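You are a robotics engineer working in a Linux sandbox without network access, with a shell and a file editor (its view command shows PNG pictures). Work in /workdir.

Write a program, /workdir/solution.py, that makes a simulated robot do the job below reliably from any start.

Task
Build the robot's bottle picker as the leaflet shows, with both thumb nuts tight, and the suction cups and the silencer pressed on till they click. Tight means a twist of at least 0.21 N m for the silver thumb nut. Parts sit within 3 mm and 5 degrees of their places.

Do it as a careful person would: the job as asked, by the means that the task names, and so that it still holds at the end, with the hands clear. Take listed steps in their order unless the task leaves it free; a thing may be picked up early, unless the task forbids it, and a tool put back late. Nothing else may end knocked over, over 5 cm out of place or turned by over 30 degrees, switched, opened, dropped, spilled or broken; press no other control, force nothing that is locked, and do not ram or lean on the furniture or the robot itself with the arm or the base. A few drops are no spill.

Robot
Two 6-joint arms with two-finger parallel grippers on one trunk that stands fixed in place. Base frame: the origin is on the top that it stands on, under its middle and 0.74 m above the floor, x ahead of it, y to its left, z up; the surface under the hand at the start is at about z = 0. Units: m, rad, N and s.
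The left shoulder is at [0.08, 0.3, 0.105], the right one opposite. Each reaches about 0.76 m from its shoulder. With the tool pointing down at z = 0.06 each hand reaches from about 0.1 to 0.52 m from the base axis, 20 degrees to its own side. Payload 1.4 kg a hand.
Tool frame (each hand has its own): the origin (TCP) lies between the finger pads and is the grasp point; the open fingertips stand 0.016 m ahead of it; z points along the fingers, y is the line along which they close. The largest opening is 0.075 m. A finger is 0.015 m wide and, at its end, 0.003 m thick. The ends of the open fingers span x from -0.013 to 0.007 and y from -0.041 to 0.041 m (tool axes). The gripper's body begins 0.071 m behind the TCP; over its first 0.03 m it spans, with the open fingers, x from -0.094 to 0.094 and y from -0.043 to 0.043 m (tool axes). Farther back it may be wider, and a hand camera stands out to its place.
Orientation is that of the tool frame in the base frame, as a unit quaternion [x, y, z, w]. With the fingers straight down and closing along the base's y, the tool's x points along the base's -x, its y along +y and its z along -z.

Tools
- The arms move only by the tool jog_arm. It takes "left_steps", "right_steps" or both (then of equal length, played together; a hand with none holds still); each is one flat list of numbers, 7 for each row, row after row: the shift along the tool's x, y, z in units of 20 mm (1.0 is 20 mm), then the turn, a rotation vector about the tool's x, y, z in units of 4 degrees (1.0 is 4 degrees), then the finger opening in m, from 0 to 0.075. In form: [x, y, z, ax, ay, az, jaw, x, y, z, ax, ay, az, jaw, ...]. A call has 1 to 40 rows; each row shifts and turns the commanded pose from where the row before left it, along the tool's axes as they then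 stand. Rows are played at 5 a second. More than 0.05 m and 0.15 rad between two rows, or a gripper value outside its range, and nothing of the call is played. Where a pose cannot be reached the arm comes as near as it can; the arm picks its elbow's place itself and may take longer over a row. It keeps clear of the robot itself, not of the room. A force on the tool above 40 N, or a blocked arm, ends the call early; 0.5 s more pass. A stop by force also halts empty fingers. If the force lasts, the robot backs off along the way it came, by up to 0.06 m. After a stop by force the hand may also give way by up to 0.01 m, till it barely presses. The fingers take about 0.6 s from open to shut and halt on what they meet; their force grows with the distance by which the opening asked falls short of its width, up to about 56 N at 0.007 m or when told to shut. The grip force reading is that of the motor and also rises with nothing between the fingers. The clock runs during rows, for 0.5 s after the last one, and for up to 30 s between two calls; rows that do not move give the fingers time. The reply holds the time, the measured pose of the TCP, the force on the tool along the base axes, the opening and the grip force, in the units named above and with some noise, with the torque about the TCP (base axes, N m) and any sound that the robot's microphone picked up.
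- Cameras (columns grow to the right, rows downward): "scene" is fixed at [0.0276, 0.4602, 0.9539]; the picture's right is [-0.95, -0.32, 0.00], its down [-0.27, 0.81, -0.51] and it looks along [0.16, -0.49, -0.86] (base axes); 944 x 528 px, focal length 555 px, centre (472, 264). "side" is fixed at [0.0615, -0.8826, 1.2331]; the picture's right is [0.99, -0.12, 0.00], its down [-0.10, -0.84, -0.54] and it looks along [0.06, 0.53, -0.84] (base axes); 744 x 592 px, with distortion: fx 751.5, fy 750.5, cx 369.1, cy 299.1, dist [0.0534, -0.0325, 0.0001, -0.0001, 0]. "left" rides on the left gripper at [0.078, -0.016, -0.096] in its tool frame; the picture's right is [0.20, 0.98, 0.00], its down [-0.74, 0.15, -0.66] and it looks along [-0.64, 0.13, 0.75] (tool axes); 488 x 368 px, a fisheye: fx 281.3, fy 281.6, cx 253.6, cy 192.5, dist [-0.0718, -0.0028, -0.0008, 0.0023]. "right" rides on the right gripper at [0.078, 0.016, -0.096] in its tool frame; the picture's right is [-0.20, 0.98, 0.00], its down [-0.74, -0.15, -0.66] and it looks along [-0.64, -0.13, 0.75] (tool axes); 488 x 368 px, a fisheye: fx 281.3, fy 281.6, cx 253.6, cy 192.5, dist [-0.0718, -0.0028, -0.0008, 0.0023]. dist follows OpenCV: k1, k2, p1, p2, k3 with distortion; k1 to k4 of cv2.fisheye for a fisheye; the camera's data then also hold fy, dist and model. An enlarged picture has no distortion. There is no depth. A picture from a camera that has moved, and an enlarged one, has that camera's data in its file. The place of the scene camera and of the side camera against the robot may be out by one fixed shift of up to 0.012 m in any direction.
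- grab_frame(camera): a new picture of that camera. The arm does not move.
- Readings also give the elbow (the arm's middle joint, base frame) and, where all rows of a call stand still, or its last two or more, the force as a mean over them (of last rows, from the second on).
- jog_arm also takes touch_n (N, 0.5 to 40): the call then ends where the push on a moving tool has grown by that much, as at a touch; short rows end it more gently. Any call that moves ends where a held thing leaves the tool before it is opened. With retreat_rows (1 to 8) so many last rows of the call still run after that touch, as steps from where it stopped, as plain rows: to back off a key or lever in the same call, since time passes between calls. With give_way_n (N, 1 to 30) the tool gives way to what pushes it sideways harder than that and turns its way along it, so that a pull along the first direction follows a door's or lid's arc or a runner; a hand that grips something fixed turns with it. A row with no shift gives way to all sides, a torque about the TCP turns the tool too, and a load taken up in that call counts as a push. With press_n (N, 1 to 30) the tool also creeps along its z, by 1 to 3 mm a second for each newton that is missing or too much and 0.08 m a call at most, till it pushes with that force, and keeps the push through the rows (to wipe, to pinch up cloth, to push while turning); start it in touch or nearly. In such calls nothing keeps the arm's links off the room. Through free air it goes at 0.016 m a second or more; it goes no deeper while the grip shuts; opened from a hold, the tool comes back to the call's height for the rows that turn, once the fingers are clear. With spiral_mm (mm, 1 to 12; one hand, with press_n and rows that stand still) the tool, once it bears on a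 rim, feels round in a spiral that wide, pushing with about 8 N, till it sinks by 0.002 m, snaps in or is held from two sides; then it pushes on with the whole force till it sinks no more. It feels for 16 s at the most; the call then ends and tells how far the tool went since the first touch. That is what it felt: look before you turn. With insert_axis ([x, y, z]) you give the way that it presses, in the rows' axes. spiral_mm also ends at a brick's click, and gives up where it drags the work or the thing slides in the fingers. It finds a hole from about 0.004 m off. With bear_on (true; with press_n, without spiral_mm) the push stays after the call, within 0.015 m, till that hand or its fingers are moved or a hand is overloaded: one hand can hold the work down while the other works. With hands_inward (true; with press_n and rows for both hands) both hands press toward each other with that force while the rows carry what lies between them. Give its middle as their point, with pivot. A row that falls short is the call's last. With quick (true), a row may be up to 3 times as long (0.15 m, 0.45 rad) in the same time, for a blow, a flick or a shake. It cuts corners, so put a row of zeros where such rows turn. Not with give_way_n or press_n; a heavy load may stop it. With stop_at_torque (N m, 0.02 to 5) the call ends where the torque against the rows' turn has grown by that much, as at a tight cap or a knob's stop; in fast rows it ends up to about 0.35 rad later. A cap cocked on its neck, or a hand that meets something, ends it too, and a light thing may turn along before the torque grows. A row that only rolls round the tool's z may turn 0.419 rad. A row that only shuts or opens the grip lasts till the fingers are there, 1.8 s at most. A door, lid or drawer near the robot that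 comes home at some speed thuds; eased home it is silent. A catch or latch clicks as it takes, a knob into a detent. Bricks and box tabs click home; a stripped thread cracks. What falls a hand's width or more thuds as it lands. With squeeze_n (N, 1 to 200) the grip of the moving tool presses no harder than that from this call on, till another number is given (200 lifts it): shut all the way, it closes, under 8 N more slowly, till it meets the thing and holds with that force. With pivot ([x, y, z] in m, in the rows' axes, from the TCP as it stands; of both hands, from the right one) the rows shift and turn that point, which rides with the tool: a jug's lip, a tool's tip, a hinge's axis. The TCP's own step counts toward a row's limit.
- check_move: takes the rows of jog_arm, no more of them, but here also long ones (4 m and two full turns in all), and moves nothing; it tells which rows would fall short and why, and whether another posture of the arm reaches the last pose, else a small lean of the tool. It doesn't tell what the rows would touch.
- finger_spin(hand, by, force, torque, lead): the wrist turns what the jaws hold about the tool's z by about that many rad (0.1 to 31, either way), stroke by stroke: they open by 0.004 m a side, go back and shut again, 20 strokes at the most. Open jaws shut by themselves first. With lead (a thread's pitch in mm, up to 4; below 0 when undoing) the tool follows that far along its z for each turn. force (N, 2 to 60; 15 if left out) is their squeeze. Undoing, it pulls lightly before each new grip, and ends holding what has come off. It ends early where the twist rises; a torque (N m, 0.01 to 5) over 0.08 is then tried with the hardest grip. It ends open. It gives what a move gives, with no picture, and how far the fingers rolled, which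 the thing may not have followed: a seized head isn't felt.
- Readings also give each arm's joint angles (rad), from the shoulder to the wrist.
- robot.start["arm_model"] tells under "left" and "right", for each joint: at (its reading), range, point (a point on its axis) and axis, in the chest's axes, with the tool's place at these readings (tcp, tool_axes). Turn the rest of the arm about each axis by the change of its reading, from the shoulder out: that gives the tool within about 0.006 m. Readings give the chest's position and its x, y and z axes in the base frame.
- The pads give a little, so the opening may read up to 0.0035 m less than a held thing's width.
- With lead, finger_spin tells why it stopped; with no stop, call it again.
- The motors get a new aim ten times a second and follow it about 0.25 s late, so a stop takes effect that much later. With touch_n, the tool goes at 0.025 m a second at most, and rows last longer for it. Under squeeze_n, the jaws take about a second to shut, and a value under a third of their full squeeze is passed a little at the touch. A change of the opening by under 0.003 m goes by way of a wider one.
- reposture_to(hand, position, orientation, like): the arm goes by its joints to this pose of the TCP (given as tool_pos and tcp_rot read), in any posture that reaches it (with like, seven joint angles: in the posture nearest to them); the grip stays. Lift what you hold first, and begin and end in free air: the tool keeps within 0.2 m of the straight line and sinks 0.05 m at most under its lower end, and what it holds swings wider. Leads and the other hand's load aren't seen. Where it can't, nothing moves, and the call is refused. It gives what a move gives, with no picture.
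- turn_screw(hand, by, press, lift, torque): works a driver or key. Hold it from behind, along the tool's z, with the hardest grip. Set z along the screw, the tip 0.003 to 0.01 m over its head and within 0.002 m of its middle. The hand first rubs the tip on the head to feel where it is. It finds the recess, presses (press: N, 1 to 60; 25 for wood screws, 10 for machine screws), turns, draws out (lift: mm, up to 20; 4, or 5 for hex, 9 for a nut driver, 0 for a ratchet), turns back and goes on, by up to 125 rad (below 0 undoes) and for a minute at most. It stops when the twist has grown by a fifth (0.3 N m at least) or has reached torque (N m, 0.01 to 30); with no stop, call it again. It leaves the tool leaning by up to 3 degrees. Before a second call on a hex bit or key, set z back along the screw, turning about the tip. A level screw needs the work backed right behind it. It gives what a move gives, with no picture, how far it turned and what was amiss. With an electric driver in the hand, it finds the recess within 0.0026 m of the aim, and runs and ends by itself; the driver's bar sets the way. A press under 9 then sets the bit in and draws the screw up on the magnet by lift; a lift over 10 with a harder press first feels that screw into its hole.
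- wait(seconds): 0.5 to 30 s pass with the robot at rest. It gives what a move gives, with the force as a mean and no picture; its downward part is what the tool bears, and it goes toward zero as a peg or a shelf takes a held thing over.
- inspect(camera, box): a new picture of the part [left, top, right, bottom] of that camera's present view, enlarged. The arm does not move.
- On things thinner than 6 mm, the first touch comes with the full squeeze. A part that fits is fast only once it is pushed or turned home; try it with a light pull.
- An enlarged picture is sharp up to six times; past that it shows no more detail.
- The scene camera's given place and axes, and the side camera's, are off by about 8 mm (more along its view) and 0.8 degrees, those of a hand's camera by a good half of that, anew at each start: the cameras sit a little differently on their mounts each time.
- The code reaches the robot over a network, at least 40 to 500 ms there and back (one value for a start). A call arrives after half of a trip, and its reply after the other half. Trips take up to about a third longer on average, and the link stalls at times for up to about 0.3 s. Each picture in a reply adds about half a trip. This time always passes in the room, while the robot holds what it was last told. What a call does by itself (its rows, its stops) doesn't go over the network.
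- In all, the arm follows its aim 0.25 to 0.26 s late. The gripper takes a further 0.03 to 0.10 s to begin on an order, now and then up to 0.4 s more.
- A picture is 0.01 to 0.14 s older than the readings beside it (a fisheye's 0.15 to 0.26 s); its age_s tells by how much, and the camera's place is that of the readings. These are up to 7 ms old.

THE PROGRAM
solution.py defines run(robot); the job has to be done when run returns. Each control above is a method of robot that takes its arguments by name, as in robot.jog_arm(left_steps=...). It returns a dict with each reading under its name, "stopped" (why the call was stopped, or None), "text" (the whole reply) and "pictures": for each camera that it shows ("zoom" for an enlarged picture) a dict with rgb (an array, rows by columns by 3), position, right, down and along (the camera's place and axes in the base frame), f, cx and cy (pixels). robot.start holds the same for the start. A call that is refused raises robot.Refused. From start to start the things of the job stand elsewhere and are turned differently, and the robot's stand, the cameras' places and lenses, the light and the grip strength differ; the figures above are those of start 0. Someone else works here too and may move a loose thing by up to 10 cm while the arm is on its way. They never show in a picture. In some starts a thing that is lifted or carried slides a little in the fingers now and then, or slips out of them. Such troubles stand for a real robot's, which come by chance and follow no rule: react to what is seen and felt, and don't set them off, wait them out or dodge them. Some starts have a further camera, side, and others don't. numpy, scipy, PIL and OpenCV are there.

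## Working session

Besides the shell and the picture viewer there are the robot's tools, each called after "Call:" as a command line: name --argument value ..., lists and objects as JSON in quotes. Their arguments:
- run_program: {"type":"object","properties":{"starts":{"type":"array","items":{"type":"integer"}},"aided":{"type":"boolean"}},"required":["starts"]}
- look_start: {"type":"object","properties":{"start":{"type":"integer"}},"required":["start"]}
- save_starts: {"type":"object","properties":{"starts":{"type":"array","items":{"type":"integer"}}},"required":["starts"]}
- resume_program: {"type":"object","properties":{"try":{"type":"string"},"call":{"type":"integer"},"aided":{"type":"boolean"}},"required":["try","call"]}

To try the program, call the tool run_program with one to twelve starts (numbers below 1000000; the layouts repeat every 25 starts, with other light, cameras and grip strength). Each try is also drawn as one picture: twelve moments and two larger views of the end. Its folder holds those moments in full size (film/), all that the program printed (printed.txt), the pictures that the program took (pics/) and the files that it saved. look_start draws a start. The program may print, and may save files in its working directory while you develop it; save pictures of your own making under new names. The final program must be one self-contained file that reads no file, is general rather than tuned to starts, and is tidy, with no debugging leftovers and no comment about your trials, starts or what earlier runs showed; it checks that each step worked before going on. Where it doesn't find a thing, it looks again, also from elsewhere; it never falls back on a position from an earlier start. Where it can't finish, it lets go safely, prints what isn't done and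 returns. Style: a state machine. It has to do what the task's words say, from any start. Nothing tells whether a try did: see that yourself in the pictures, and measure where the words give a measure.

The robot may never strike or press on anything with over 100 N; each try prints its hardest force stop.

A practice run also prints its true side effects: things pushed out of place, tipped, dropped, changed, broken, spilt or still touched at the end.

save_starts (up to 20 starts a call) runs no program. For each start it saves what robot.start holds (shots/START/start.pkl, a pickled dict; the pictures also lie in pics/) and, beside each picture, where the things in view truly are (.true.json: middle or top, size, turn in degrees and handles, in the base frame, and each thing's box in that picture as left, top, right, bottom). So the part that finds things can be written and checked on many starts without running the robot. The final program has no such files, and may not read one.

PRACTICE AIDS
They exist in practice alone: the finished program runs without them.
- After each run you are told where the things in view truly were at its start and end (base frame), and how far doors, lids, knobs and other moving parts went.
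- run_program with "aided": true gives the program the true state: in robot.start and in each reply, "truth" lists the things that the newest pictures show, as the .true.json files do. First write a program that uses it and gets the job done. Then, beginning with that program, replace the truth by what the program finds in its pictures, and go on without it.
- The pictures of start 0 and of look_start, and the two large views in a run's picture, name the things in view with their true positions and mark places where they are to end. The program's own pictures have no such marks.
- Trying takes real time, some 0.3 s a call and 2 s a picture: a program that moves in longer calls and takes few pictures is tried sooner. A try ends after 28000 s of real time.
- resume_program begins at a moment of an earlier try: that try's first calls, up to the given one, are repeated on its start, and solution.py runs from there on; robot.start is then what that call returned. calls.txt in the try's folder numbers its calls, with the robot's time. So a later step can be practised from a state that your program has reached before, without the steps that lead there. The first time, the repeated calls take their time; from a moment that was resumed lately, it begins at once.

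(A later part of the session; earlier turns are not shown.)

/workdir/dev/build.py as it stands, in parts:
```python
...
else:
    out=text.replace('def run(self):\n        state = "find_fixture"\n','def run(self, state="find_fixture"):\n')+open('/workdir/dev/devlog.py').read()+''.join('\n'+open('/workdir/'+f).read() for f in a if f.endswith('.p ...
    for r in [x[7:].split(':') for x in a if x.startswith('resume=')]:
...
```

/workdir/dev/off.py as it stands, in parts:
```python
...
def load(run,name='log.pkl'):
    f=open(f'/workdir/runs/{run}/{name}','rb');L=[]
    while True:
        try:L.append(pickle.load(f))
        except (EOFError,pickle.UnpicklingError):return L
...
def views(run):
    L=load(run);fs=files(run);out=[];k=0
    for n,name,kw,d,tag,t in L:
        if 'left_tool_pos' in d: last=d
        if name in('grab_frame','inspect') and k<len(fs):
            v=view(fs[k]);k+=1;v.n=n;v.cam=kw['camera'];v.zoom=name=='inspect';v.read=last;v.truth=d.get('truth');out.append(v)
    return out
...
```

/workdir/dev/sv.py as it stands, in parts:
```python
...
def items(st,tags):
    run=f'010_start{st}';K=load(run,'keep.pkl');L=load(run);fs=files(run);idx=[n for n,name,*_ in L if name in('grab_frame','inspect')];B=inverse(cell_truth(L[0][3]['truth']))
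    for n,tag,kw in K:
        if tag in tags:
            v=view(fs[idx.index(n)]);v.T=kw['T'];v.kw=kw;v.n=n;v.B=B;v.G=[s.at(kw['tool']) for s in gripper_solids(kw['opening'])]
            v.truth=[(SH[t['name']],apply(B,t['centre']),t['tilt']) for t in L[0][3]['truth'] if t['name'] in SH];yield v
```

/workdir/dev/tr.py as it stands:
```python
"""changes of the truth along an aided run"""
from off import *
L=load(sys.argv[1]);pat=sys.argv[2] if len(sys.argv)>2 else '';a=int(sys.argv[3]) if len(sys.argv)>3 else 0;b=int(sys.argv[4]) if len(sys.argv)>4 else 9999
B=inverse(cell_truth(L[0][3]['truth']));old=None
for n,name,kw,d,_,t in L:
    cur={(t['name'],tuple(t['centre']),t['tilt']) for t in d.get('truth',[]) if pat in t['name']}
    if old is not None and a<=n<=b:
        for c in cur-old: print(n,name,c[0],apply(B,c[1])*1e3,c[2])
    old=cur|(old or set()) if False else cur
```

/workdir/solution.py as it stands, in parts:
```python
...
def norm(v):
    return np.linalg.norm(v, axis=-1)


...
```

Call:
run_program --starts '[30014,30101,30203,30305,30407,30509,30611,30713,30815,30917,31019,31121]' --aided true

```text
start 30014: the program ran to its end; ended at 1069 s after 495 calls; force stops 0; side effects: none; picture: runs/036_start30014/film.png
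truly, at the start (base frame, m): cup stem middle [0.437, 0.588, 0.027], turned -67.0 degrees; cup stem middle [0.127, 0.164, 0.027], turned 133.0 degrees; cup stem middle [0.451, 0.345, 0.027], turned 133.0 degrees; cup stem middle [0.501, 0.319, 0.027], turned 62.0 degrees; cup stem middle [0.156, 0.39, 0.027], turned -57.0 degrees; cup stem middle [0.297, 0.343, 0.027], turned -170.0 degrees; keeper plate middle [0.229, 0.147, 0.016], turned -89.0 degrees; suction cup middle [0.513, -0.247, 0.014], turned -100.0 degrees; suction cup middle [0.197, -0.254, 0.014], turned 15.0 degrees; suction cup middle [0.119, 0.078, 0.014], turned -63.0 degrees; suction cup middle [0.441, -0.033, 0.014], turned -156.0 degrees; suction cup middle [0.117, -0.1, 0.014], turned 66.0 degrees; suction cup middle [0.408, -0.108, 0.014], turned -35.0 degrees; silver thumb nut middle [0.403, 0.285, 0.008], turned 54.0 degrees; silver thumb nut middle [0.295, -0.17, 0.008], turned 153.0 degrees; exhaust silencer middle [0.263, 0.413, 0.009], turned -33.0 degrees
truly, at the end (base frame, m): cup stem middle [0.335, 0.225, 0.059], turned 128.0 degrees; cup stem middle [0.335, 0.024, 0.059], turned 14.0 degrees; cup stem middle [0.335, 0.125, 0.059], turned -2.0 degrees; cup stem middle [0.335, 0.075, 0.059], turned -58.0 degrees; cup stem middle [0.335, 0.175, 0.059], turned -72.0 degrees; cup stem middle [0.335, 0.275, 0.059], turned -156.0 degrees; keeper plate middle [0.335, 0.151, 0.053], turned -90.0 degrees; suction cup middle [0.335, 0.125, 0.091], turned -40.0 degrees; suction cup middle [0.335, 0.024, 0.091], turned -121.0 degrees; suction cup middle [0.335, 0.275, 0.091], turned -63.0 degrees; suction cup middle [0.335, 0.175, 0.091], turned -141.0 degrees; suction cup middle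 [0.335, 0.225, 0.091], turned 96.0 degrees; suction cup middle [0.335, 0.075, 0.091], turned 9.0 degrees; silver thumb nut middle [0.335, 0.325, 0.065], turned 21.0 degrees; silver thumb nut middle [0.335, -0.025, 0.065], turned -170.0 degrees; exhaust silencer middle [0.395, 0.15, 0.06], turned 154.0 degrees
The thumb nut at y = 175 mm is tight at 0.37 N m.
align: the thumb nut slipped out of the right hand
The thumb nut at y = -175 mm is tight at 0.37 N m.
The bottle picker is built.

start 30101: the program ran to its end; ended at 978 s after 448 calls; force stops 0; side effects: none; picture: runs/036_start30101/film.png
truly, at the start (base frame, m): cup stem middle [0.443, 0.08, 0.027], turned 155.0 degrees; cup stem middle [0.105, 0.092, 0.027], turned -144.0 degrees; cup stem middle [0.127, 0.167, 0.027], turned 67.0 degrees; cup stem middle [0.227, 0.255, 0.027], turned 61.0 degrees; cup stem middle [0.234, 0.332, 0.027], turned -103.0 degrees; cup stem middle [0.116, 0.005, 0.027], turned -144.0 degrees; keeper plate middle [0.23, -0.15, 0.016], turned -90.0 degrees; suction cup middle [0.115, -0.611, 0.014], turned -103.0 degrees; suction cup middle [0.201, -0.392, 0.014], turned 110.0 degrees; suction cup middle [0.431, -0.591, 0.014], turned -113.0 degrees; suction cup middle [0.434, -0.22, 0.014], turned 91.0 degrees; suction cup middle [0.315, -0.626, 0.014], turned 157.0 degrees; suction cup middle [0.41, -0.447, 0.014], turned -140.0 degrees; silver thumb nut middle [0.398, -0.02, 0.008], turned 92.0 degrees; silver thumb nut middle [0.438, -0.344, 0.008], turned 111.0 degrees; exhaust silencer middle [0.179, -0.187, 0.026], turned 21.0 degrees
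truly, at the end (base frame, m): cup stem middle [0.335, -0.125, 0.059], turned -97.0 degrees; cup stem middle [0.335, -0.225, 0.059], turned 96.0 degrees; cup stem middle [0.335, -0.175, 0.059], turned 97.0 degrees; cup stem middle [0.335, -0.075, 0.059], turned -28.0 degrees; cup stem middle [0.335, -0.024, 0.059], turned -14.0 degrees; cup stem middle [0.335, -0.275, 0.059], turned 156.0 degrees; keeper plate middle [0.336, -0.15, 0.053], turned -90.0 degrees; suction cup middle [0.335, -0.275, 0.091], turned -87.0 degrees; suction cup middle [0.335, -0.075, 0.091], turned -160.0 degrees; suction cup middle [0.335, -0.125, 0.091], turned 111.0 degrees; suction cup middle [0.335, -0.024, 0.091], turned -75.0 degrees; suction cup middle [0.335, -0.225, 0.091], turned -7.0 degrees; suction cup middle [0.335, -0.175, 0.091], turned -34.0 degrees; silver thumb nut middle [0.335, -0.325, 0.065], turned 28.0 degrees; silver thumb nut middle [0.335, 0.025, 0.065], turned -132.0 degrees; exhaust silencer middle [0.395, -0.15, 0.06], turned 36.0 degrees
The thumb nut at y = -175 mm is tight at 0.37 N m.
The thumb nut at y = 175 mm is tight at 0.37 N m.
The bottle picker is built.

start 30203: the program ran to its end; ended at 1140 s after 446 calls; force stops 0; side effects: none; picture: runs/036_start30203/film.png
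truly, at the start (base frame, m): cup stem middle [0.212, 0.161, 0.016], turned -58.0 degrees; cup stem middle [0.166, 0.075, 0.009], turned 73.0 degrees; cup stem middle [0.364, -0.093, 0.027], turned 3.0 degrees; cup stem middle [0.475, 0.127, 0.027], turned 49.0 degrees; cup stem middle [0.392, -0.195, 0.027], turned -148.0 degrees; cup stem middle [-0.004, -0.129, 0.027], turned 67.0 degrees; keeper plate middle [0.18, -0.2, 0.016], turned -90.0 degrees; suction cup middle [0.393, -0.699, 0.014], turned 180.0 degrees; suction cup middle [0.005, -0.43, 0.014], turned -104.0 degrees; suction cup middle [0.341, -0.359, 0.014], turned 62.0 degrees; suction cup middle [0.384, -0.431, 0.014], turned 19.0 degrees; suction cup middle [0.093, -0.55, 0.014], turned 140.0 degrees; suction cup middle [0.394, -0.511, 0.014], turned -62.0 degrees; silver thumb nut middle [0.008, 0.1, 0.008], turned 112.0 degrees; silver thumb nut middle [0.203, -0.439, 0.008], turned -60.0 degrees; exhaust silencer middle [0.404, 0.142, 0.026], turned 95.0 degrees
truly, at the end (base frame, m): cup stem middle [0.285, -0.125, 0.059], turned -105.0 degrees; cup stem middle [0.285, -0.175, 0.059], turned 69.0 degrees; cup stem middle [0.285, -0.275, 0.059], turned -28.0 degrees; cup stem middle [0.285, -0.074, 0.059], turned 169.0 degrees; cup stem middle [0.285, -0.325, 0.059], turned -147.0 degrees; cup stem middle [0.285, -0.225, 0.059], turned -127.0 degrees; keeper plate middle [0.285, -0.201, 0.053], turned -90.0 degrees; suction cup middle [0.285, -0.074, 0.091], turned 105.0 degrees; suction cup middle [0.285, -0.175, 0.091], turned 137.0 degrees; suction cup middle [0.285, -0.125, 0.091], turned -146.0 degrees; suction cup middle [0.285, -0.225, 0.091], turned -176.0 degrees; suction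 cup middle [0.285, -0.325, 0.091], turned 140.0 degrees; suction cup middle [0.285, -0.275, 0.091], turned 58.0 degrees; silver thumb nut middle [0.285, -0.025, 0.065], turned -160.0 degrees; silver thumb nut middle [0.285, -0.375, 0.065], turned -96.0 degrees; exhaust silencer middle [0.345, -0.2, 0.06], turned 94.0 degrees
The thumb nut at y = -175 mm is tight at 0.39 N m.
The thumb nut at y = 175 mm is tight at 0.37 N m.
fetch: the suction cup is not where it was
The bottle picker is built.

start 30305: the program ran to its end; ended at 934 s after 435 calls; force stops 0; side effects: none; picture: runs/036_start30305/film.png
truly, at the start (base frame, m): cup stem middle [0.482, -0.023, 0.027], turned -30.0 degrees; cup stem middle [0.159, 0.062, 0.027], turned -90.0 degrees; cup stem middle [0.181, -0.368, 0.027], turned 95.0 degrees; cup stem middle [0.192, 0.19, 0.027], turned 136.0 degrees; cup stem middle [0.225, -0.026, 0.027], turned -63.0 degrees; cup stem middle [0.175, -0.152, 0.027], turned 13.0 degrees; keeper plate middle [0.23, -0.25, 0.016], turned -90.0 degrees; suction cup middle [0.11, -0.498, 0.014], turned 82.0 degrees; suction cup middle [0.463, -0.672, 0.014], turned 144.0 degrees; suction cup middle [0.334, -0.558, 0.014], turned 84.0 degrees; suction cup middle [0.327, -0.467, 0.014], turned 127.0 degrees; suction cup middle [0.159, -0.684, 0.014], turned 23.0 degrees; suction cup middle [0.395, -0.442, 0.014], turned 180.0 degrees; silver thumb nut middle [0.496, 0.066, 0.008], turned -90.0 degrees; silver thumb nut middle [0.101, -0.602, 0.008], turned 101.0 degrees; exhaust silencer middle [0.1, -0.16, 0.026], turned -145.0 degrees
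truly, at the end (base frame, m): cup stem middle [0.335, -0.175, 0.059], turned -59.0 degrees; cup stem middle [0.335, -0.225, 0.059], turned 136.0 degrees; cup stem middle [0.335, -0.275, 0.059], turned -174.0 degrees; cup stem middle [0.335, -0.125, 0.059], turned -133.0 degrees; cup stem middle [0.335, -0.325, 0.059], turned -153.0 degrees; cup stem middle [0.335, -0.376, 0.059], turned -17.0 degrees; keeper plate middle [0.335, -0.251, 0.053], turned -90.0 degrees; suction cup middle [0.335, -0.325, 0.091], turned -128.0 degrees; suction cup middle [0.335, -0.175, 0.091], turned -141.0 degrees; suction cup middle [0.335, -0.275, 0.091], turned -156.0 degrees; suction cup middle [0.335, -0.225, 0.091], turned -39.0 degrees; suction cup middle [0.335, -0.376, 0.091], turned 23.0 degrees; suction cup middle [0.335, -0.125, 0.091], turned -135.0 degrees; silver thumb nut middle [0.335, -0.075, 0.065], turned -3.0 degrees; silver thumb nut middle [0.335, -0.425, 0.065], turned 65.0 degrees; exhaust silencer middle [0.395, -0.25, 0.06], turned 95.0 degrees
The thumb nut at y = -175 mm is tight at 0.41 N m.
The thumb nut at y = 175 mm is tight at 0.36 N m.
The bottle picker is built.

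start 30407: the program ran to its end; ended at 935 s after 424 calls; force stops 0; side effects: none; picture: runs/036_start30407/film.png
truly, at the start (base frame, m): cup stem middle [0.502, 0.45, 0.027], turned 53.0 degrees; cup stem middle [0.178, 0.337, 0.027], turned 175.0 degrees; cup stem middle [0.44, 0.586, 0.027], turned 32.0 degrees; cup stem middle [0.297, 0.283, 0.027], turned -34.0 degrees; cup stem middle [0.284, 0.587, 0.027], turned 80.0 degrees; cup stem middle [0.396, 0.441, 0.027], turned 80.0 degrees; keeper plate middle [0.23, 0.15, 0.016], turned -90.0 degrees; suction cup middle [0.499, -0.306, 0.014], turned 48.0 degrees; suction cup middle [0.444, 0.07, 0.014], turned 67.0 degrees; suction cup middle [0.14, 0.077, 0.014], turned -45.0 degrees; suction cup middle [0.135, -0.179, 0.014], turned -133.0 degrees; suction cup middle [0.335, -0.191, 0.014], turned 32.0 degrees; suction cup middle [0.337, -0.3, 0.014], turned -1.0 degrees; silver thumb nut middle [0.453, 0.172, 0.008], turned 79.0 degrees; silver thumb nut middle [0.408, -0.154, 0.008], turned -2.0 degrees; exhaust silencer middle [0.458, 0.217, 0.026], turned -101.0 degrees
truly, at the end (base frame, m): cup stem middle [0.335, 0.075, 0.059], turned 97.0 degrees; cup stem middle [0.335, 0.025, 0.059], turned 129.0 degrees; cup stem middle [0.335, 0.175, 0.059], turned -148.0 degrees; cup stem middle [0.335, 0.276, 0.059], turned -34.0 degrees; cup stem middle [0.335, 0.226, 0.059], turned -55.0 degrees; cup stem middle [0.335, 0.125, 0.059], turned 50.0 degrees; keeper plate middle [0.334, 0.151, 0.053], turned -90.0 degrees; suction cup middle [0.335, 0.075, 0.091], turned 123.0 degrees; suction cup middle [0.335, 0.226, 0.091], turned 98.0 degrees; suction cup middle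 [0.335, 0.276, 0.091], turned -44.0 degrees; suction cup middle [0.335, 0.175, 0.091], turned 138.0 degrees; suction cup middle [0.335, 0.125, 0.091], turned 92.0 degrees; suction cup middle [0.335, 0.025, 0.091], turned -60.0 degrees; silver thumb nut middle [0.335, 0.325, 0.065], turned 47.0 degrees; silver thumb nut middle [0.335, -0.025, 0.065], turned -67.0 degrees; exhaust silencer middle [0.395, 0.15, 0.06], turned 139.0 degrees
The thumb nut at y = -175 mm is tight at 0.38 N m.
The thumb nut at y = 175 mm is tight at 0.36 N m.
The bottle picker is built.

start 30509: the program ran to its end; ended at 954 s after 436 calls; force stops 0; side effects: none; picture: runs/036_start30509/film.png
truly, at the start (base frame, m): cup stem middle [0.465, 0.354, 0.027], turned 22.0 degrees; cup stem middle [0.152, 0.096, 0.027], turned 13.0 degrees; cup stem middle [0.414, 0.036, 0.027], turned 172.0 degrees; cup stem middle [0.096, 0.152, 0.027], turned -154.0 degrees; cup stem middle [0.214, 0.337, 0.009], turned 84.0 degrees; cup stem middle [0.184, 0.015, 0.027], turned 86.0 degrees; keeper plate middle [0.23, -0.05, 0.016], turned -90.0 degrees; suction cup middle [0.358, -0.354, 0.014], turned -166.0 degrees; suction cup middle [0.323, -0.275, 0.014], turned 7.0 degrees; suction cup middle [0.177, -0.379, 0.014], turned 94.0 degrees; suction cup middle [0.381, -0.173, 0.014], turned 81.0 degrees; suction cup middle [0.346, -0.458, 0.014], turned -57.0 degrees; suction cup middle [0.422, -0.303, 0.014], turned 2.0 degrees; silver thumb nut middle [0.482, 0.288, 0.008], turned 87.0 degrees; silver thumb nut middle [0.158, -0.321, 0.008], turned 14.0 degrees; exhaust silencer middle [0.437, 0.157, 0.026], turned 0.0 degrees
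truly, at the end (base frame, m): cup stem middle [0.335, 0.076, 0.059], turned 37.0 degrees; cup stem middle [0.335, 0.025, 0.059], turned -33.0 degrees; cup stem middle [0.335, -0.075, 0.059], turned -22.0 degrees; cup stem middle [0.335, -0.025, 0.059], turned 176.0 degrees; cup stem middle [0.335, -0.125, 0.059], turned -118.0 degrees; cup stem middle [0.335, -0.175, 0.059], turned -64.0 degrees; keeper plate middle [0.335, -0.049, 0.053], turned -90.0 degrees; suction cup middle [0.335, -0.025, 0.091], turned -91.0 degrees; suction cup middle [0.335, 0.076, 0.091], turned 37.0 degrees; suction cup middle [0.335, -0.075, 0.091], turned 170.0 degrees; suction cup middle [0.335, -0.175, 0.091], turned 157.0 degrees; suction cup middle [0.335, -0.125, 0.091], turned 47.0 degrees; suction cup middle [0.335, 0.025, 0.091], turned 2.0 degrees; silver thumb nut middle [0.335, 0.125, 0.065], turned -36.0 degrees; silver thumb nut middle [0.335, -0.225, 0.065], turned 27.0 degrees; exhaust silencer middle [0.395, -0.05, 0.06], turned -15.0 degrees
The thumb nut at y = 175 mm is tight at 0.40 N m.
The thumb nut at y = -175 mm is tight at 0.40 N m.
The bottle picker is built.

start 30611: the program ran to its end; ended at 1102 s after 508 calls; force stops 0; side effects: none; picture: runs/036_start30611/film.png
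truly, at the start (base frame, m): cup stem middle [0.489, 0.387, 0.027], turned 129.0 degrees; cup stem middle [0.315, 0.357, 0.03], turned -131.0 degrees; cup stem middle [0.236, 0.198, 0.027], turned 138.0 degrees; cup stem middle [0.397, 0.092, 0.027], turned 15.0 degrees; cup stem middle [0.187, 0.204, 0.027], turned 173.0 degrees; cup stem middle [0.428, -0.096, 0.027], turned -24.0 degrees; keeper plate middle [0.23, -0.05, 0.016], turned -90.0 degrees; suction cup middle [0.275, -0.443, 0.014], turned 12.0 degrees; suction cup middle [0.466, -0.277, 0.014], turned -20.0 degrees; suction cup middle [0.367, -0.272, 0.014], turned -38.0 degrees; suction cup middle [0.415, -0.349, 0.014], turned 97.0 degrees; suction cup middle [0.129, -0.397, 0.014], turned 132.0 degrees; suction cup middle [0.29, -0.514, 0.014], turned 5.0 degrees; silver thumb nut middle [0.414, 0.249, 0.008], turned 114.0 degrees; silver thumb nut middle [0.278, -0.381, 0.008], turned 174.0 degrees; exhaust silencer middle [0.414, 0.401, 0.026], turned 57.0 degrees
truly, at the end (base frame, m): cup stem middle [0.335, 0.025, 0.059], turned 172.0 degrees; cup stem middle [0.335, -0.075, 0.059], turned -26.0 degrees; cup stem middle [0.335, -0.025, 0.059], turned -12.0 degrees; cup stem middle [0.335, 0.075, 0.059], turned -29.0 degrees; cup stem middle [0.335, -0.125, 0.059], turned -131.0 degrees; cup stem middle [0.335, -0.176, 0.059], turned 66.0 degrees; keeper plate middle [0.335, -0.05, 0.053], turned -90.0 degrees; suction cup middle [0.335, -0.125, 0.091], turned 115.0 degrees; suction cup middle [0.335, -0.025, 0.091], turned 160.0 degrees; suction cup middle [0.335, 0.025, 0.091], turned -68.0 degrees; suction cup middle [0.335, -0.075, 0.091], turned -129.0 degrees; suction cup middle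 [0.335, 0.075, 0.091], turned -20.0 degrees; suction cup middle [0.335, -0.176, 0.091], turned 125.0 degrees; silver thumb nut middle [0.335, 0.125, 0.065], turned -38.0 degrees; silver thumb nut middle [0.335, -0.225, 0.065], turned 25.0 degrees; exhaust silencer middle [0.395, -0.05, 0.06], turned -121.0 degrees
align: the cup stem slipped out of the left hand
align: the thumb nut slipped out of the right hand
The thumb nut at y = -175 mm is tight at 0.38 N m.
The thumb nut at y = 175 mm is tight at 0.39 N m.
fetch: the suction cup is not where it was
The bottle picker is built.

start 30713: the program ran to its end; ended at 1124 s after 485 calls; force stops 0; side effects: none; picture: runs/036_start30713/film.png
truly, at the start (base frame, m): cup stem middle [0.09, 0.626, 0.027], turned -64.0 degrees; cup stem middle [0.208, 0.683, 0.01], turned -87.0 degrees; cup stem middle [0.143, 0.515, 0.027], turned 90.0 degrees; cup stem middle [0.457, 0.311, 0.027], turned -54.0 degrees; cup stem middle [0.246, 0.468, 0.027], turned -173.0 degrees; cup stem middle [0.419, 0.662, 0.027], turned -66.0 degrees; keeper plate middle [0.23, 0.25, 0.016], turned -90.0 degrees; suction cup middle [0.296, -0.185, 0.014], turned -40.0 degrees; suction cup middle [0.098, -0.115, 0.014], turned 137.0 degrees; suction cup middle [0.463, -0.186, 0.014], turned -56.0 degrees; suction cup middle [0.381, -0.137, 0.014], turned -67.0 degrees; suction cup middle [0.497, 0.083, 0.014], turned 72.0 degrees; suction cup middle [0.224, 0.012, 0.014], turned -18.0 degrees; silver thumb nut middle [0.416, 0.526, 0.008], turned 42.0 degrees; silver thumb nut middle [0.291, 0.099, 0.008], turned 75.0 degrees; exhaust silencer middle [0.162, 0.42, 0.026], turned -109.0 degrees
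truly, at the end (base frame, m): cup stem middle [0.335, 0.375, 0.059], turned -137.0 degrees; cup stem middle [0.335, 0.125, 0.059], turned -32.0 degrees; cup stem middle [0.335, 0.325, 0.059], turned 14.0 degrees; cup stem middle [0.335, 0.225, 0.059], turned -143.0 degrees; cup stem middle [0.335, 0.275, 0.059], turned 98.0 degrees; cup stem middle [0.335, 0.175, 0.059], turned -111.0 degrees; keeper plate middle [0.335, 0.25, 0.053], turned -90.0 degrees; suction cup middle [0.335, 0.125, 0.091], turned -25.0 degrees; suction cup middle [0.335, 0.325, 0.091], turned 63.0 degrees; suction cup middle [0.335, 0.175, 0.091], turned 19.0 degrees; suction cup middle [0.335, 0.275, 0.091], turned -96.0 degrees; suction cup middle [0.335, 0.225, 0.091], turned 59.0 degrees; suction cup middle [0.335, 0.375, 0.091], turned 117.0 degrees; silver thumb nut middle [0.335, 0.425, 0.065], turned -10.0 degrees; silver thumb nut middle [0.335, 0.075, 0.065], turned -48.0 degrees; exhaust silencer middle [0.395, 0.25, 0.06], turned -124.0 degrees
hand_over: the cup stem slipped out of the left hand
The thumb nut at y = 175 mm is tight at 0.34 N m.
The thumb nut at y = -175 mm is tight at 0.36 N m.
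The bottle picker is built.

start 30815: the program ran to its end; ended at 1007 s after 461 calls; force stops 0; side effects: none; picture: runs/036_start30815/film.png
truly, at the start (base frame, m): cup stem middle [0.14, 0.188, 0.027], turned 157.0 degrees; cup stem middle [0.434, 0.199, 0.027], turned 48.0 degrees; cup stem middle [0.082, -0.071, 0.027], turned 113.0 degrees; cup stem middle [0.281, 0.045, 0.027], turned -146.0 degrees; cup stem middle [0.384, -0.012, 0.027], turned -174.0 degrees; cup stem middle [0.42, 0.057, 0.027], turned 139.0 degrees; keeper plate middle [0.23, -0.15, 0.016], turned -90.0 degrees; suction cup middle [0.523, -0.516, 0.014], turned -136.0 degrees; suction cup middle [0.377, -0.417, 0.014], turned -88.0 degrees; suction cup middle [0.269, -0.395, 0.014], turned 161.0 degrees; suction cup middle [0.403, -0.296, 0.014], turned 132.0 degrees; suction cup middle [0.343, -0.527, 0.014], turned 63.0 degrees; suction cup middle [0.227, -0.48, 0.014], turned 0.0 degrees; silver thumb nut middle [0.485, 0.177, 0.008], turned 75.0 degrees; silver thumb nut middle [0.129, -0.222, 0.008], turned -179.0 degrees; exhaust silencer middle [0.372, 0.068, 0.026], turned -4.0 degrees
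truly, at the end (base frame, m): cup stem middle [0.335, -0.075, 0.059], turned -23.0 degrees; cup stem middle [0.335, -0.025, 0.059], turned 122.0 degrees; cup stem middle [0.335, -0.225, 0.059], turned 83.0 degrees; cup stem middle [0.335, -0.175, 0.059], turned 80.0 degrees; cup stem middle [0.335, -0.276, 0.059], turned -160.0 degrees; cup stem middle [0.335, -0.125, 0.059], turned 5.0 degrees; keeper plate middle [0.335, -0.151, 0.053], turned -90.0 degrees; suction cup middle [0.335, -0.025, 0.091], turned 135.0 degrees; suction cup middle [0.335, -0.125, 0.091], turned 32.0 degrees; suction cup middle [0.335, -0.075, 0.091], turned -20.0 degrees; suction cup middle [0.335, -0.276, 0.091], turned -154.0 degrees; suction cup middle [0.335, -0.225, 0.091], turned 168.0 degrees; suction cup middle [0.335, -0.175, 0.091], turned 119.0 degrees; silver thumb nut middle [0.335, 0.025, 0.065], turned 37.0 degrees; silver thumb nut middle [0.335, -0.325, 0.065], turned 117.0 degrees; exhaust silencer middle [0.395, -0.15, 0.06], turned -4.0 degrees
The thumb nut at y = 175 mm is tight at 0.41 N m.
The thumb nut at y = -175 mm is tight at 0.38 N m.
The bottle picker is built.

start 30917: the program ran to its end; ended at 1045 s after 525 calls; force stops 0; side effects: none; picture: runs/036_start30917/film.png
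truly, at the start (base frame, m): cup stem middle [0.176, 0.16, 0.027], turned -142.0 degrees; cup stem middle [0.143, 0.29, 0.027], turned 10.0 degrees; cup stem middle [0.409, 0.112, 0.027], turned -106.0 degrees; cup stem middle [0.388, 0.211, 0.027], turned 63.0 degrees; cup stem middle [0.194, 0.275, 0.027], turned 34.0 degrees; cup stem middle [0.241, 0.305, 0.027], turned 111.0 degrees; keeper plate middle [0.23, 0.05, 0.016], turned -90.0 degrees; suction cup middle [0.303, -0.296, 0.014], turned -142.0 degrees; suction cup middle [0.157, -0.14, 0.014], turned 31.0 degrees; suction cup middle [0.198, -0.45, 0.014], turned 94.0 degrees; suction cup middle [0.414, -0.017, 0.014], turned 85.0 degrees; suction cup middle [0.387, -0.238, 0.014], turned 79.0 degrees; suction cup middle [0.4, -0.391, 0.014], turned 171.0 degrees; silver thumb nut middle [0.572, 0.399, 0.008], turned 124.0 degrees; silver thumb nut middle [0.409, -0.133, 0.008], turned -51.0 degrees; exhaust silencer middle [0.494, 0.327, 0.026], turned 29.0 degrees
truly, at the end (base frame, m): cup stem middle [0.335, -0.026, 0.059], turned -81.0 degrees; cup stem middle [0.335, -0.076, 0.059], turned -82.0 degrees; cup stem middle [0.335, 0.125, 0.059], turned 179.0 degrees; cup stem middle [0.335, 0.176, 0.059], turned 48.0 degrees; cup stem middle [0.335, 0.025, 0.059], turned 138.0 degrees; cup stem middle [0.335, 0.075, 0.059], turned 80.0 degrees; keeper plate middle [0.335, 0.051, 0.053], turned -90.0 degrees; suction cup middle [0.335, -0.026, 0.091], turned -36.0 degrees; suction cup middle [0.335, 0.176, 0.091], turned -74.0 degrees; suction cup middle [0.335, 0.125, 0.091], turned -174.0 degrees; suction cup middle [0.335, 0.075, 0.091], turned 55.0 degrees; suction cup middle [0.335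, 0.025, 0.091], turned 3.0 degrees; suction cup middle [0.335, -0.076, 0.091], turned -72.0 degrees; silver thumb nut middle [0.335, 0.225, 0.065], turned -20.0 degrees; silver thumb nut middle [0.335, -0.125, 0.065], turned -129.0 degrees; exhaust silencer middle [0.395, 0.05, 0.06], turned 28.0 degrees
The thumb nut at y = -175 mm is tight at 0.36 N m.
The thumb nut at y = 175 mm is tight at 0.36 N m.
align: the suction cup slipped out of the right hand
The bottle picker is built.

start 31019: the program ran to its end; ended at 1150 s after 496 calls; force stops 0; side effects: none; picture: runs/036_start31019/film.png
truly, at the start (base frame, m): cup stem middle [0.438, -0.097, 0.027], turned 30.0 degrees; cup stem middle [0.209, 0.257, 0.027], turned -119.0 degrees; cup stem middle [0.084, -0.067, 0.027], turned -56.0 degrees; cup stem middle [0.404, 0.249, 0.027], turned 136.0 degrees; cup stem middle [0.503, 0.08, 0.027], turned 10.0 degrees; cup stem middle [0.373, -0.028, 0.027], turned -123.0 degrees; keeper plate middle [0.233, -0.15, 0.016], turned -89.0 degrees; suction cup middle [0.159, -0.393, 0.014], turned -107.0 degrees; suction cup middle [0.379, -0.566, 0.014], turned -145.0 degrees; suction cup middle [0.302, -0.417, 0.014], turned -84.0 degrees; suction cup middle [0.479, -0.541, 0.014], turned 5.0 degrees; suction cup middle [0.383, -0.322, 0.014], turned 105.0 degrees; suction cup middle [0.424, -0.397, 0.014], turned 132.0 degrees; silver thumb nut middle [0.444, 0.059, 0.008], turned 14.0 degrees; silver thumb nut middle [0.148, -0.312, 0.008], turned 47.0 degrees; exhaust silencer middle [0.357, 0.353, 0.026], turned 137.0 degrees
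truly, at the end (base frame, m): cup stem middle [0.335, -0.175, 0.059], turned -13.0 degrees; cup stem middle [0.335, -0.075, 0.059], turned 149.0 degrees; cup stem middle [0.335, -0.226, 0.059], turned -56.0 degrees; cup stem middle [0.335, -0.025, 0.059], turned -164.0 degrees; cup stem middle [0.335, -0.125, 0.059], turned -13.0 degrees; cup stem middle [0.335, -0.276, 0.059], turned -122.0 degrees; keeper plate middle [0.335, -0.15, 0.053], turned -90.0 degrees; suction cup middle [0.335, -0.025, 0.091], turned -17.0 degrees; suction cup middle [0.335, -0.226, 0.091], turned 4.0 degrees; suction cup middle [0.335, -0.175, 0.091], turned 21.0 degrees; suction cup middle [0.335, -0.075, 0.091], turned -114.0 degrees; suction cup middle [0.335, -0.276, 0.091], turned -180.0 degrees; suction cup middle [0.335, -0.125, 0.091], turned -93.0 degrees; silver thumb nut middle [0.335, 0.025, 0.065], turned 156.0 degrees; silver thumb nut middle [0.335, -0.325, 0.065], turned -101.0 degrees; exhaust silencer middle [0.395, -0.15, 0.06], turned 91.0 degrees
align: the cup stem slipped out of the left hand
The thumb nut at y = 175 mm is tight at 0.39 N m.
The thumb nut at y = -175 mm is tight at 0.36 N m.
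The bottle picker is built.

start 31121: the program ran to its end; ended at 1085 s after 509 calls; force stops 0; side effects: none; picture: runs/036_start31121/film.png
truly, at the start (base frame, m): cup stem middle [0.138, 0.019, 0.027], turned -150.0 degrees; cup stem middle [0.292, -0.139, 0.027], turned 64.0 degrees; cup stem middle [0.509, 0.006, 0.027], turned 39.0 degrees; cup stem middle [0.096, 0.08, 0.027], turned 100.0 degrees; cup stem middle [0.259, 0.068, 0.027], turned 172.0 degrees; cup stem middle [0.448, -0.172, 0.027], turned -51.0 degrees; keeper plate middle [0.23, -0.25, 0.016], turned -90.0 degrees; suction cup middle [0.16, -0.42, 0.014], turned 63.0 degrees; suction cup middle [0.417, -0.401, 0.014], turned -68.0 degrees; suction cup middle [0.449, -0.616, 0.014], turned 134.0 degrees; suction cup middle [0.31, -0.49, 0.014], turned -58.0 degrees; suction cup middle [0.331, -0.568, 0.014], turned -87.0 degrees; suction cup middle [0.101, -0.537, 0.014], turned -66.0 degrees; silver thumb nut middle [0.324, 0.215, 0.008], turned -59.0 degrees; silver thumb nut middle [0.228, -0.515, 0.008], turned -16.0 degrees; exhaust silencer middle [0.432, -0.121, 0.026], turned 93.0 degrees
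truly, at the end (base frame, m): cup stem middle [0.335, -0.376, 0.059], turned 134.0 degrees; cup stem middle [0.335, -0.125, 0.059], turned -58.0 degrees; cup stem middle [0.335, -0.275, 0.059], turned 10.0 degrees; cup stem middle [0.335, -0.225, 0.059], turned 24.0 degrees; cup stem middle [0.335, -0.175, 0.059], turned -21.0 degrees; cup stem middle [0.335, -0.326, 0.059], turned 24.0 degrees; keeper plate middle [0.335, -0.251, 0.053], turned -90.0 degrees; suction cup middle [0.335, -0.326, 0.091], turned 108.0 degrees; suction cup middle [0.335, -0.225, 0.091], turned -37.0 degrees; suction cup middle [0.335, -0.125, 0.091], turned -121.0 degrees; suction cup middle [0.335, -0.275, 0.091], turned 76.0 degrees; suction cup middle [0.335, -0.376, 0.091], turned -117.0 degrees; suction cup middle [0.335, -0.175, 0.091], turned -30.0 degrees; silver thumb nut middle [0.335, -0.075, 0.065], turned 104.0 degrees; silver thumb nut middle [0.335, -0.425, 0.065], turned -51.0 degrees; exhaust silencer middle [0.395, -0.25, 0.06], turned 168.0 degrees
align: the cup stem slipped out of the right hand
fetch: the cup stem is not where it was
The thumb nut at y = -175 mm is tight at 0.36 N m.
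The thumb nut at y = 175 mm is tight at 0.37 N m.
align: the suction cup slipped out of the right hand
The bottle picker is built.
```

```bash
cd /workdir; python3 dev/build.py final; cp solution.py /tmp/final_036.py; cd dev; cat > /tmp/q3.py <<'E'
import sys,re; sys.path.insert(0,'/workdir/dev')
from off import *
for run in sorted(os.path.basename(d) for d in glob.glob('/workdir/runs/%s_*'%sys.argv[1])):
    L=load(run); last=None; fmax=(0,0); sh=[]; snd={}
    for n,name,kw,d,_,t in L:
        for l in d['text'].splitlines():
            if l.startswith('heard'): snd.setdefault(l[7:],[]).append(n)
        if 'left_tool_pos' not in d: continue
        for h in('left','right'):
            f=np.linalg.norm(d[h+'_force']); fmax=max(fmax,(round(float(f),1),n))
            s=kw.get(h+'_steps')
            if s and last and s[-1]==0 and not np.any(np.abs(np.reshape(s,(-1,7))[:,:6])>1e-9) and last[h+'_width']-d[h+'_width']>.005:
                m=np.linalg.norm(np.subtract(d[h+'_tool_pos'],last[h+'_tool_pos']))*1e3
                if m>3.5: sh.append((n,round(float(m),1),round(d[h+'_width']*1e3)))
        last=d
    print(run,'Fmax',fmax,'shut shifts',sh,{k:(len(v) if len(v)>3 else v) for k,v in snd.items()})
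E
python3 /tmp/q3.py 036; grep -n "shut" ../runs/036_start30014/dbg.txt | head -2
```

```text
036_start30014 Fmax (7.7, 200) shut shifts [(347, 5.0, 17)] {'snap': 7}
036_start30101 Fmax (6.8, 357) shut shifts [] {'snap': 7}
036_start30203 Fmax (5.7, 135) shut shifts [] {'snap': 7}
036_start30305 Fmax (4.4, 321) shut shifts [] {'snap': 7}
036_start30407 Fmax (8.4, 320) shut shifts [] {'snap': 7}
036_start30509 Fmax (7.8, 432) shut shifts [] {'snap': 7}
036_start30611 Fmax (5.3, 474) shut shifts [] {'thud': [121], 'snap': 7}
036_start30713 Fmax (5.2, 121) shut shifts [] {'thud': [143], 'snap': 7}
036_start30815 Fmax (5.5, 346) shut shifts [] {'snap': 7}
036_start30917 Fmax (25.4, 478) shut shifts [(489, 3.8, 38)] {'snap': 7, 'thud': [394]}
036_start31019 Fmax (5.0, 336) shut shifts [] {'snap': 7}
036_start31121 Fmax (5.4, 400) shut shifts [] {'thud': [118, 425], 'snap': 7}
59:[79] shut 12.7 [ 1.8 -0.4 -0.3]
82:[96] shut 12.7 [-2.5 -1.1 -0.4]
```

```bash
cd /workdir/dev; awk -F'[][]' '$2>=393 && $2<=500' ../runs/036_start30917/dbg.txt | grep -v "check_move\|sight" | cut -c1-150 | head -120; python3 tr.py 036_start30917 "suction" 393 500 | awk 'NR%1==0' | tr '\n' ';' | sed 's/jog_arm suction cup//g' | cut -c1-3500
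```

```text
[393] shut 38.9 [-1.4 -0.9  0.1]
[393] STATE choose right 787.1
[393] STATE align right 787.1
[394]    >> jog_arm {} ['heard: thud', 'stopped in row 16 (right hand): the held thing left the tool; the commanded pose is now the measured one']
[394] TROUBLE the suction cup slipped out of the right hand 
[394] STATE recover right 791.0
[399] STATE choose right 797.1
[399] STATE search right 797.1
[402] identify [ 149.5  -347.05   14.  ] ('suction cup', 0.73, array([ 146.86, -346.98,   17.82]), 62)
[402] parts [(' cup', [-177, -191, 11]), (' cup', [54, -290, 12]), (' cup', [-30, -349, 12]), (' cup', [80, -66, 12]), (' cup', [64, -442, 12]), (' cu
[402] STATE choose right 801.3
[403] grasp right 0.27 [  64.92 -442.59   12.27] [-0.27  0.54 -0.03 -0.5   0.02  0.03]
[403] STATE fetch right 801.3
[405] track suction cup 0.93 [-0.14  0.   -0.  ] [1.4  0.2  1.23]
[405] identify [  64.92 -442.59   12.27] ('suction cup', 0.93, array([  66.31, -442.39,   13.5 ]), 0)
[407] feel [-1.17  0.24 -0.81] [0.7 0.2 0.7]
[408] settle [-0.18  0.15 -0.71] 0.43
[409] shut 38.8 [-0.2 -0.5 -0.3]
[409] STATE choose right 816.2
[409] STATE align right 816.2
[411] hold suction cup [0.84 0.83] 0.84 [11.01 -4.33  0.28 -0.97 -0.14 -0.86]
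[412] settle [-0.25 -0.61  0.9 ] 0.87
[413] settle [-0.16  1.09  0.78] 1.26
[414] settle [ 0.77  0.7  -0.23] 1.05
[415] settle [-0.61 -0.39 -1.12] 1.01
[415] STATE seat right 827.1
[416]    >> jog_arm {'touch_n': 6} ['heard: snap', "stopped in row 6 (right hand): the force on the tool changed by as much as was asked; the commande
[416] feel [ 0.83 -1.52 -0.8 ] [-0.2 -0.2 -2.2]
[418] STATE check right 832.1
[419] check suction cup at y = -125 mm 0.86 [-0.2   3.62  0.    0.22  0.12 -0.82]
[419] STATE choose right 832.1
[420] grasp right 0.44 [ -30.99 -349.32   12.11] [-0.01  0.15  0.51 -0.65  0.02  0.02]
[420] STATE fetch right 832.1
[422] track suction cup 0.93 [-0.12 -0.17 -0.  ] [-0.01  3.25  1.05]
[422] identify [ -30.99 -349.32   12.11] ('suction cup', 0.93, array([ -31.  , -346.06,   13.16]), 0)
[424] feel [-0.33  0.77  0.74] [1.1 0.1 0.2]
[425] shut 38.4 [-0.5 -0.5  1.5]
[425] STATE choose right 845.0
[425] STATE align right 845.0
[427] hold suction cup [0.83 0.79] 0.83 [ 1.36  1.45  0.32 -0.28 -0.29 -0.22]
[428] settle [ 0.72 -1.18  0.48] 1.53
[429] settle [0.9  0.11 0.86] 1.05
[430] settle [0.3  1.11 0.84] 1.32
[431] settle [-1.15 -0.6  -2.25] 1.83
[431] STATE seat right 855.6
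[432]    >> jog_arm {'touch_n': 6} ["stopped in row 3 (right hand): the force on the tool changed by as much as was asked; the commanded pose now lies
[432] feel [-0.81 -1.29  9.37] [-1.2 -2.5 -1.2]
[433]    >> jog_arm {'touch_n': 6} ["stopped in row 3 (right hand): the force on the tool changed by as much as was asked; the commanded pose now lies
[433] feel [-1.12 -1.2   8.97] [-0.6 -1.8  0.1]
[435] settle [ 0.34 -0.37  0.93] 0.75
[436] settle [-0.04  0.23 -0.67] 0.45
[437]    >> jog_arm {'touch_n': 6} ['heard: snap', "stopped in row 5 (right hand): the force on the tool changed by as much as was asked; the commande
[437] feel [-0.41  0.98 -0.08] [-1.4 -1.2 -4.4]
[439] STATE check right 866.7
[440] check suction cup at y = -75 mm 0.86 [-5.67 -0.67  0.   -0.41  1.01 -0.59]
[440] STATE choose right 866.7
[441] grasp left 0.33 [-177.58 -191.68   11.57] [-1.27  0.7  -0.3  -0.45 -0.03  1.72]
[441] STATE fetch right 866.7
[444] track suction cup 0.92 [0.36 0.06 0.  ] [1.36 2.22 1.43]
[444] identify [-177.58 -191.68   11.57] ('suction cup', 0.92, array([-176.22, -189.46,   12.99]), 0)
[446] feel [-1.43  0.1   3.54] [-1.   1.4  0.1]
[447] feel [-0.53 -0.7   0.63] [ 0.3  2.  -0.1]
[448] shut 38.3 [-0.2  0.6 -0.1]
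[448] STATE choose left 889.6
[448] STATE align left 889.6
[450] hold suction cup [0.83 0.8 ] 0.83 [-0.35  0.55 -0.05  0.43  0.26 -0.84]
[451] settle [0.11 0.2  0.7 ] 0.43
[451] STATE seat left 897.1
[452]    >> jog_arm {'touch_n': 6} ['heard: snap', "stopped in row 6 (left hand): the force on the tool changed by as much as was asked; the commanded
[452] feel [-0.27  0.85 -0.3 ] [ 0.3  1.1 -2.5]
[454] STATE check left 902.0
[455] check suction cup at y = 125 mm 0.87 [-3.4   0.53  0.    0.05 -0.22 -0.74]
[455] STATE choose left 902.0
[455] grasp right 1.48 [  54.05 -290.54   12.26] [ 0.18  0.47  0.08 -0.54  0.02  0.1 ]
[455] STATE fetch left 902.0
[458] track suction cup 0.93 [ 0.02 -0.04  0.  ] [-1.46  3.48  0.44]
[458] identify [  54.05 -290.54   12.26] ('suction cup', 0.93, array([  52.59, -287.06,   12.7 ]), 0)
[460] feel [-0.3   1.56 -1.55] [0.  0.6 0.2]
[461] settle [ 0.09  0.36 -0.93] 0.6
[462] shut 38.9 [ 1.9 -0.2 -0.4]
[462] STATE choose right 919.4
[462] STATE align right 919.4
[464] hold suction cup [0.9  0.87] 0.9 [ 4.12 -2.83  0.33  0.11 -0.16 -1.1 ]
[465] settle [ 0.41 -0.57 -1.4 ] 1.03
[466] settle [-0.5  -0.38 -0.79] 0.76
[467] settle [ 0.39 -0.68 -0.48] 0.88
[468] settle [0.85 0.91 1.73] 1.69
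[468] STATE seat right 929.4
[469] feel [0.11 0.35 0.51] [1.6 0.9 3.1]
[470] press 98.79 1.5
[471] press 98.29 6.8
[472] press 97.79 8.1
[473] press 97.28 11.4
[474] press 96.96 13.7
[475] press 96.47 16.7
[476] press 96.18 18.5
[477] press 95.28 20.3
[478] press 93.97 22.2
[479]    >> jog_arm {} ['heard: snap']
[481] STATE check right 951.3
[482] check suction cup at y = -25 mm 0.87 [-4.63 -7.23  0.    0.39 -0.73 -2.13]
[482] STATE choose right 951.3
[482] grasp right 3.09 [ 80.71 -66.54  12.7 ] [ 0.59  0.75 -0.39 -0.39  0.46  1.51]
[482] STATE fetch right 951.3
[484] track suction cup 0.88 [0.06 0.48 0.  ] [-3.61  1.01  0.74]
[484] identify [ 80.71 -66.54  12.7 ] ('suction cup', 0.88, array([ 77.09, -65.53,  13.43]), 0)
[486]    >> jog_arm {'touch_n': 6} ["stopped in row 8 (right hand): the force on the tool changed by as much as was asked; the commanded pose now lies
[486] feel [1.56 1.98 5.2 ] [ 0.3  0.4 -0.1]
[487] feel [2.16 2.67 2.2 ] [1.9 0.5 2.9]
[488] settle [1.01 0.88 1.  ] 1.43
[489] shut 38.2 [-0.1 -0.5  1.4]
[489] STATE choose right 967.4
[489] STATE align right 967.4
[491] hold suction cup [0.73 0.72] 0.73 [ 0.35 -2.96 -4.14  0.95 -0.1  -0.26]
[492] settle [ 0.59 -0.83 -0.2 ] 1.1
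[493] settle [ 0.29 -0.43 -0.01] 0.57
[493] STATE seat right 975.4
[494]    >> jog_arm {'touch_n': 6} ['heard: snap']
[494] feel [-0.04  0.06 -1.03] [0.1 0.3 1.3]
[496] STATE check right 980.1
393  [-137. -501.   14.] 0;394  [ 147. -348.   16.] 63;409  [  66. -443.   14.] 1;410  [   0. -125.  112.] 1;412  [  -1. -125.  105.] 0;413  [   0. -124.  105.] 0;414  [   0. -124.  104.] 0;415  [  -1. -125.  103.] 1;416  [   0. -126.   91.] 0;426  [  0. -75. 112.] 1;428  [  1. -77. 104.] 0;429  [  1. -76. 105.] 0;431  [ -1. -77. 101.] 0;432  [ -1. -78. 100.] 0;434  [  0. -77. 103.] 0;435  [  0. -76. 104.] 0;436  [  1. -77. 102.] 0;437  [  0. -75.  91.] 0;448  [-177. -191.   14.] 0;449  [  0. 127. 115.] 0;451  [  0. 125. 105.] 0;452  [  0. 126.  91.] 0;462  [  51. -288.   14.] 0;463  [  1. -24. 114.] 1;465  [  1. -26. 103.] 1;466  [  0. -26. 103.] 0;467  [  0. -25. 104.] 0;468  [  1. -24. 106.] 0;469  [  0. -25.  92.] 0;470  [  0. -24.  92.] 1;474  [  0. -24.  91.] 1;475  [  0. -24.  92.] 1;476  [  0. -24.  92.] 2;479  [  0. -24.  91.] 0;480  [  0. -25.  91.] 0;480  [  0. -76.  91.] 0;489  [ 77. -68.  14.] 0;490  [ -2.  23. 109.] 1;492  [  1.  24. 104.] 0;494  [ 0. 25. 91.] 0;
```

```bash
cd /workdir; cmp solution.py /tmp/final_036.py && echo same; awk 'length>120' solution.py; grep -n -i "dbg\|snapshot\|keep(\|pickle\|open(\|\"truth\"" solution.py; python3 -m pyflakes solution.py 2>&1 | head; sed -n 1,40p solution.py; grep -n "#" solution.py | cut -c1-150; cp solution.py dev/final_036.py
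```

```text
same
1207:    def reopen(self, site):
2163:            world.reopen(site)
python3.13: No module named pyflakes
"""Builds the bottle picker: stems, keeper plate, thumb nuts, silencer, suction cups.

Lengths are in metres unless a table is scaled by MM. Poses are 4x4 matrices in the cell frame: its
origin lies on the table under the middle of the manifold bar, x points to the leaflet, z up.
"""
import contextlib
import itertools
import re
from collections import namedtuple

import cv2
import numpy as np
from scipy.optimize import least_squares
from scipy.spatial import ConvexHull
from scipy.spatial.transform import Rotation

MM = 1e-3
DEG = np.pi / 180
UP = np.array([0.0, 0.0, 1.0])


# ------------------------------------------------------------------------------------------ geometry

def rot_x(a):
    c, s = np.cos(a), np.sin(a)
    return np.array([[1, 0, 0], [0, c, -s], [0, s, c]])


def rot_y(a):
    c, s = np.cos(a), np.sin(a)
    return np.array([[c, 0, s], [0, 1, 0], [-s, 0, c]])


def rot_z(a):
    c, s = np.cos(a), np.sin(a)
    return np.array([[c, -s, 0], [s, c, 0], [0, 0, 1]])


def rot_exp(vector):
    return cv2.Rodrigues(np.asarray(vector, float))[0]
22:# ------------------------------------------------------------------------------------------ geometry
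191:# ------------------------------------------------------------------------- shapes of parts and fixture
192:# An edge table has one row per sample: point (3), tangent (3), colour (3). The colour weights give a
193:# channel that is higher to the left of the tangent; zeros mean that any change of colour counts.
277:        if self is STEM:  # its many rims would outweigh its flanks where they are seen edge-on
375:# The gripper, in the tool frame. A finger's y counts from its pad; rows are (z, back x, front x, thickness).
421:# -------------------------------------------------------------------------------------------- vision
792:# ---------------------------------------------------------------------------------------------- arms
793:# Joint angles are base yaw, shoulder, elbow, wrist pitch, wrist tilt and roll; all zero with the upper
794:# arm upright, the forearm level and the fingers down.
1153:# ----------------------------------------------------------------------------------- the table's state
1254:# ------------------------------------------------------------------------------------ moving and looking
1256:HOLD_BIAS = 0.6 * MM  # a tall part in the fingers looks this much farther from the camera than it is
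1587:# ------------------------------------------------------------------------------------------ planning
1588:# Costs are in rough units of risk: one is about that of setting a part down and taking it up again.
1817:# --------------------------------------------------------------------------------- pressing and screwing
1907:# ----------------------------------------------------------------------------------- the state machine
1926:            except Exception as trouble:  # a reckoning that fails must not leave a part in the air either
1932:    # Getting to know the cell
1980:    # Deciding
2004:    # Handling parts
2091:    # Building
2202:    # Steps that several states share
```

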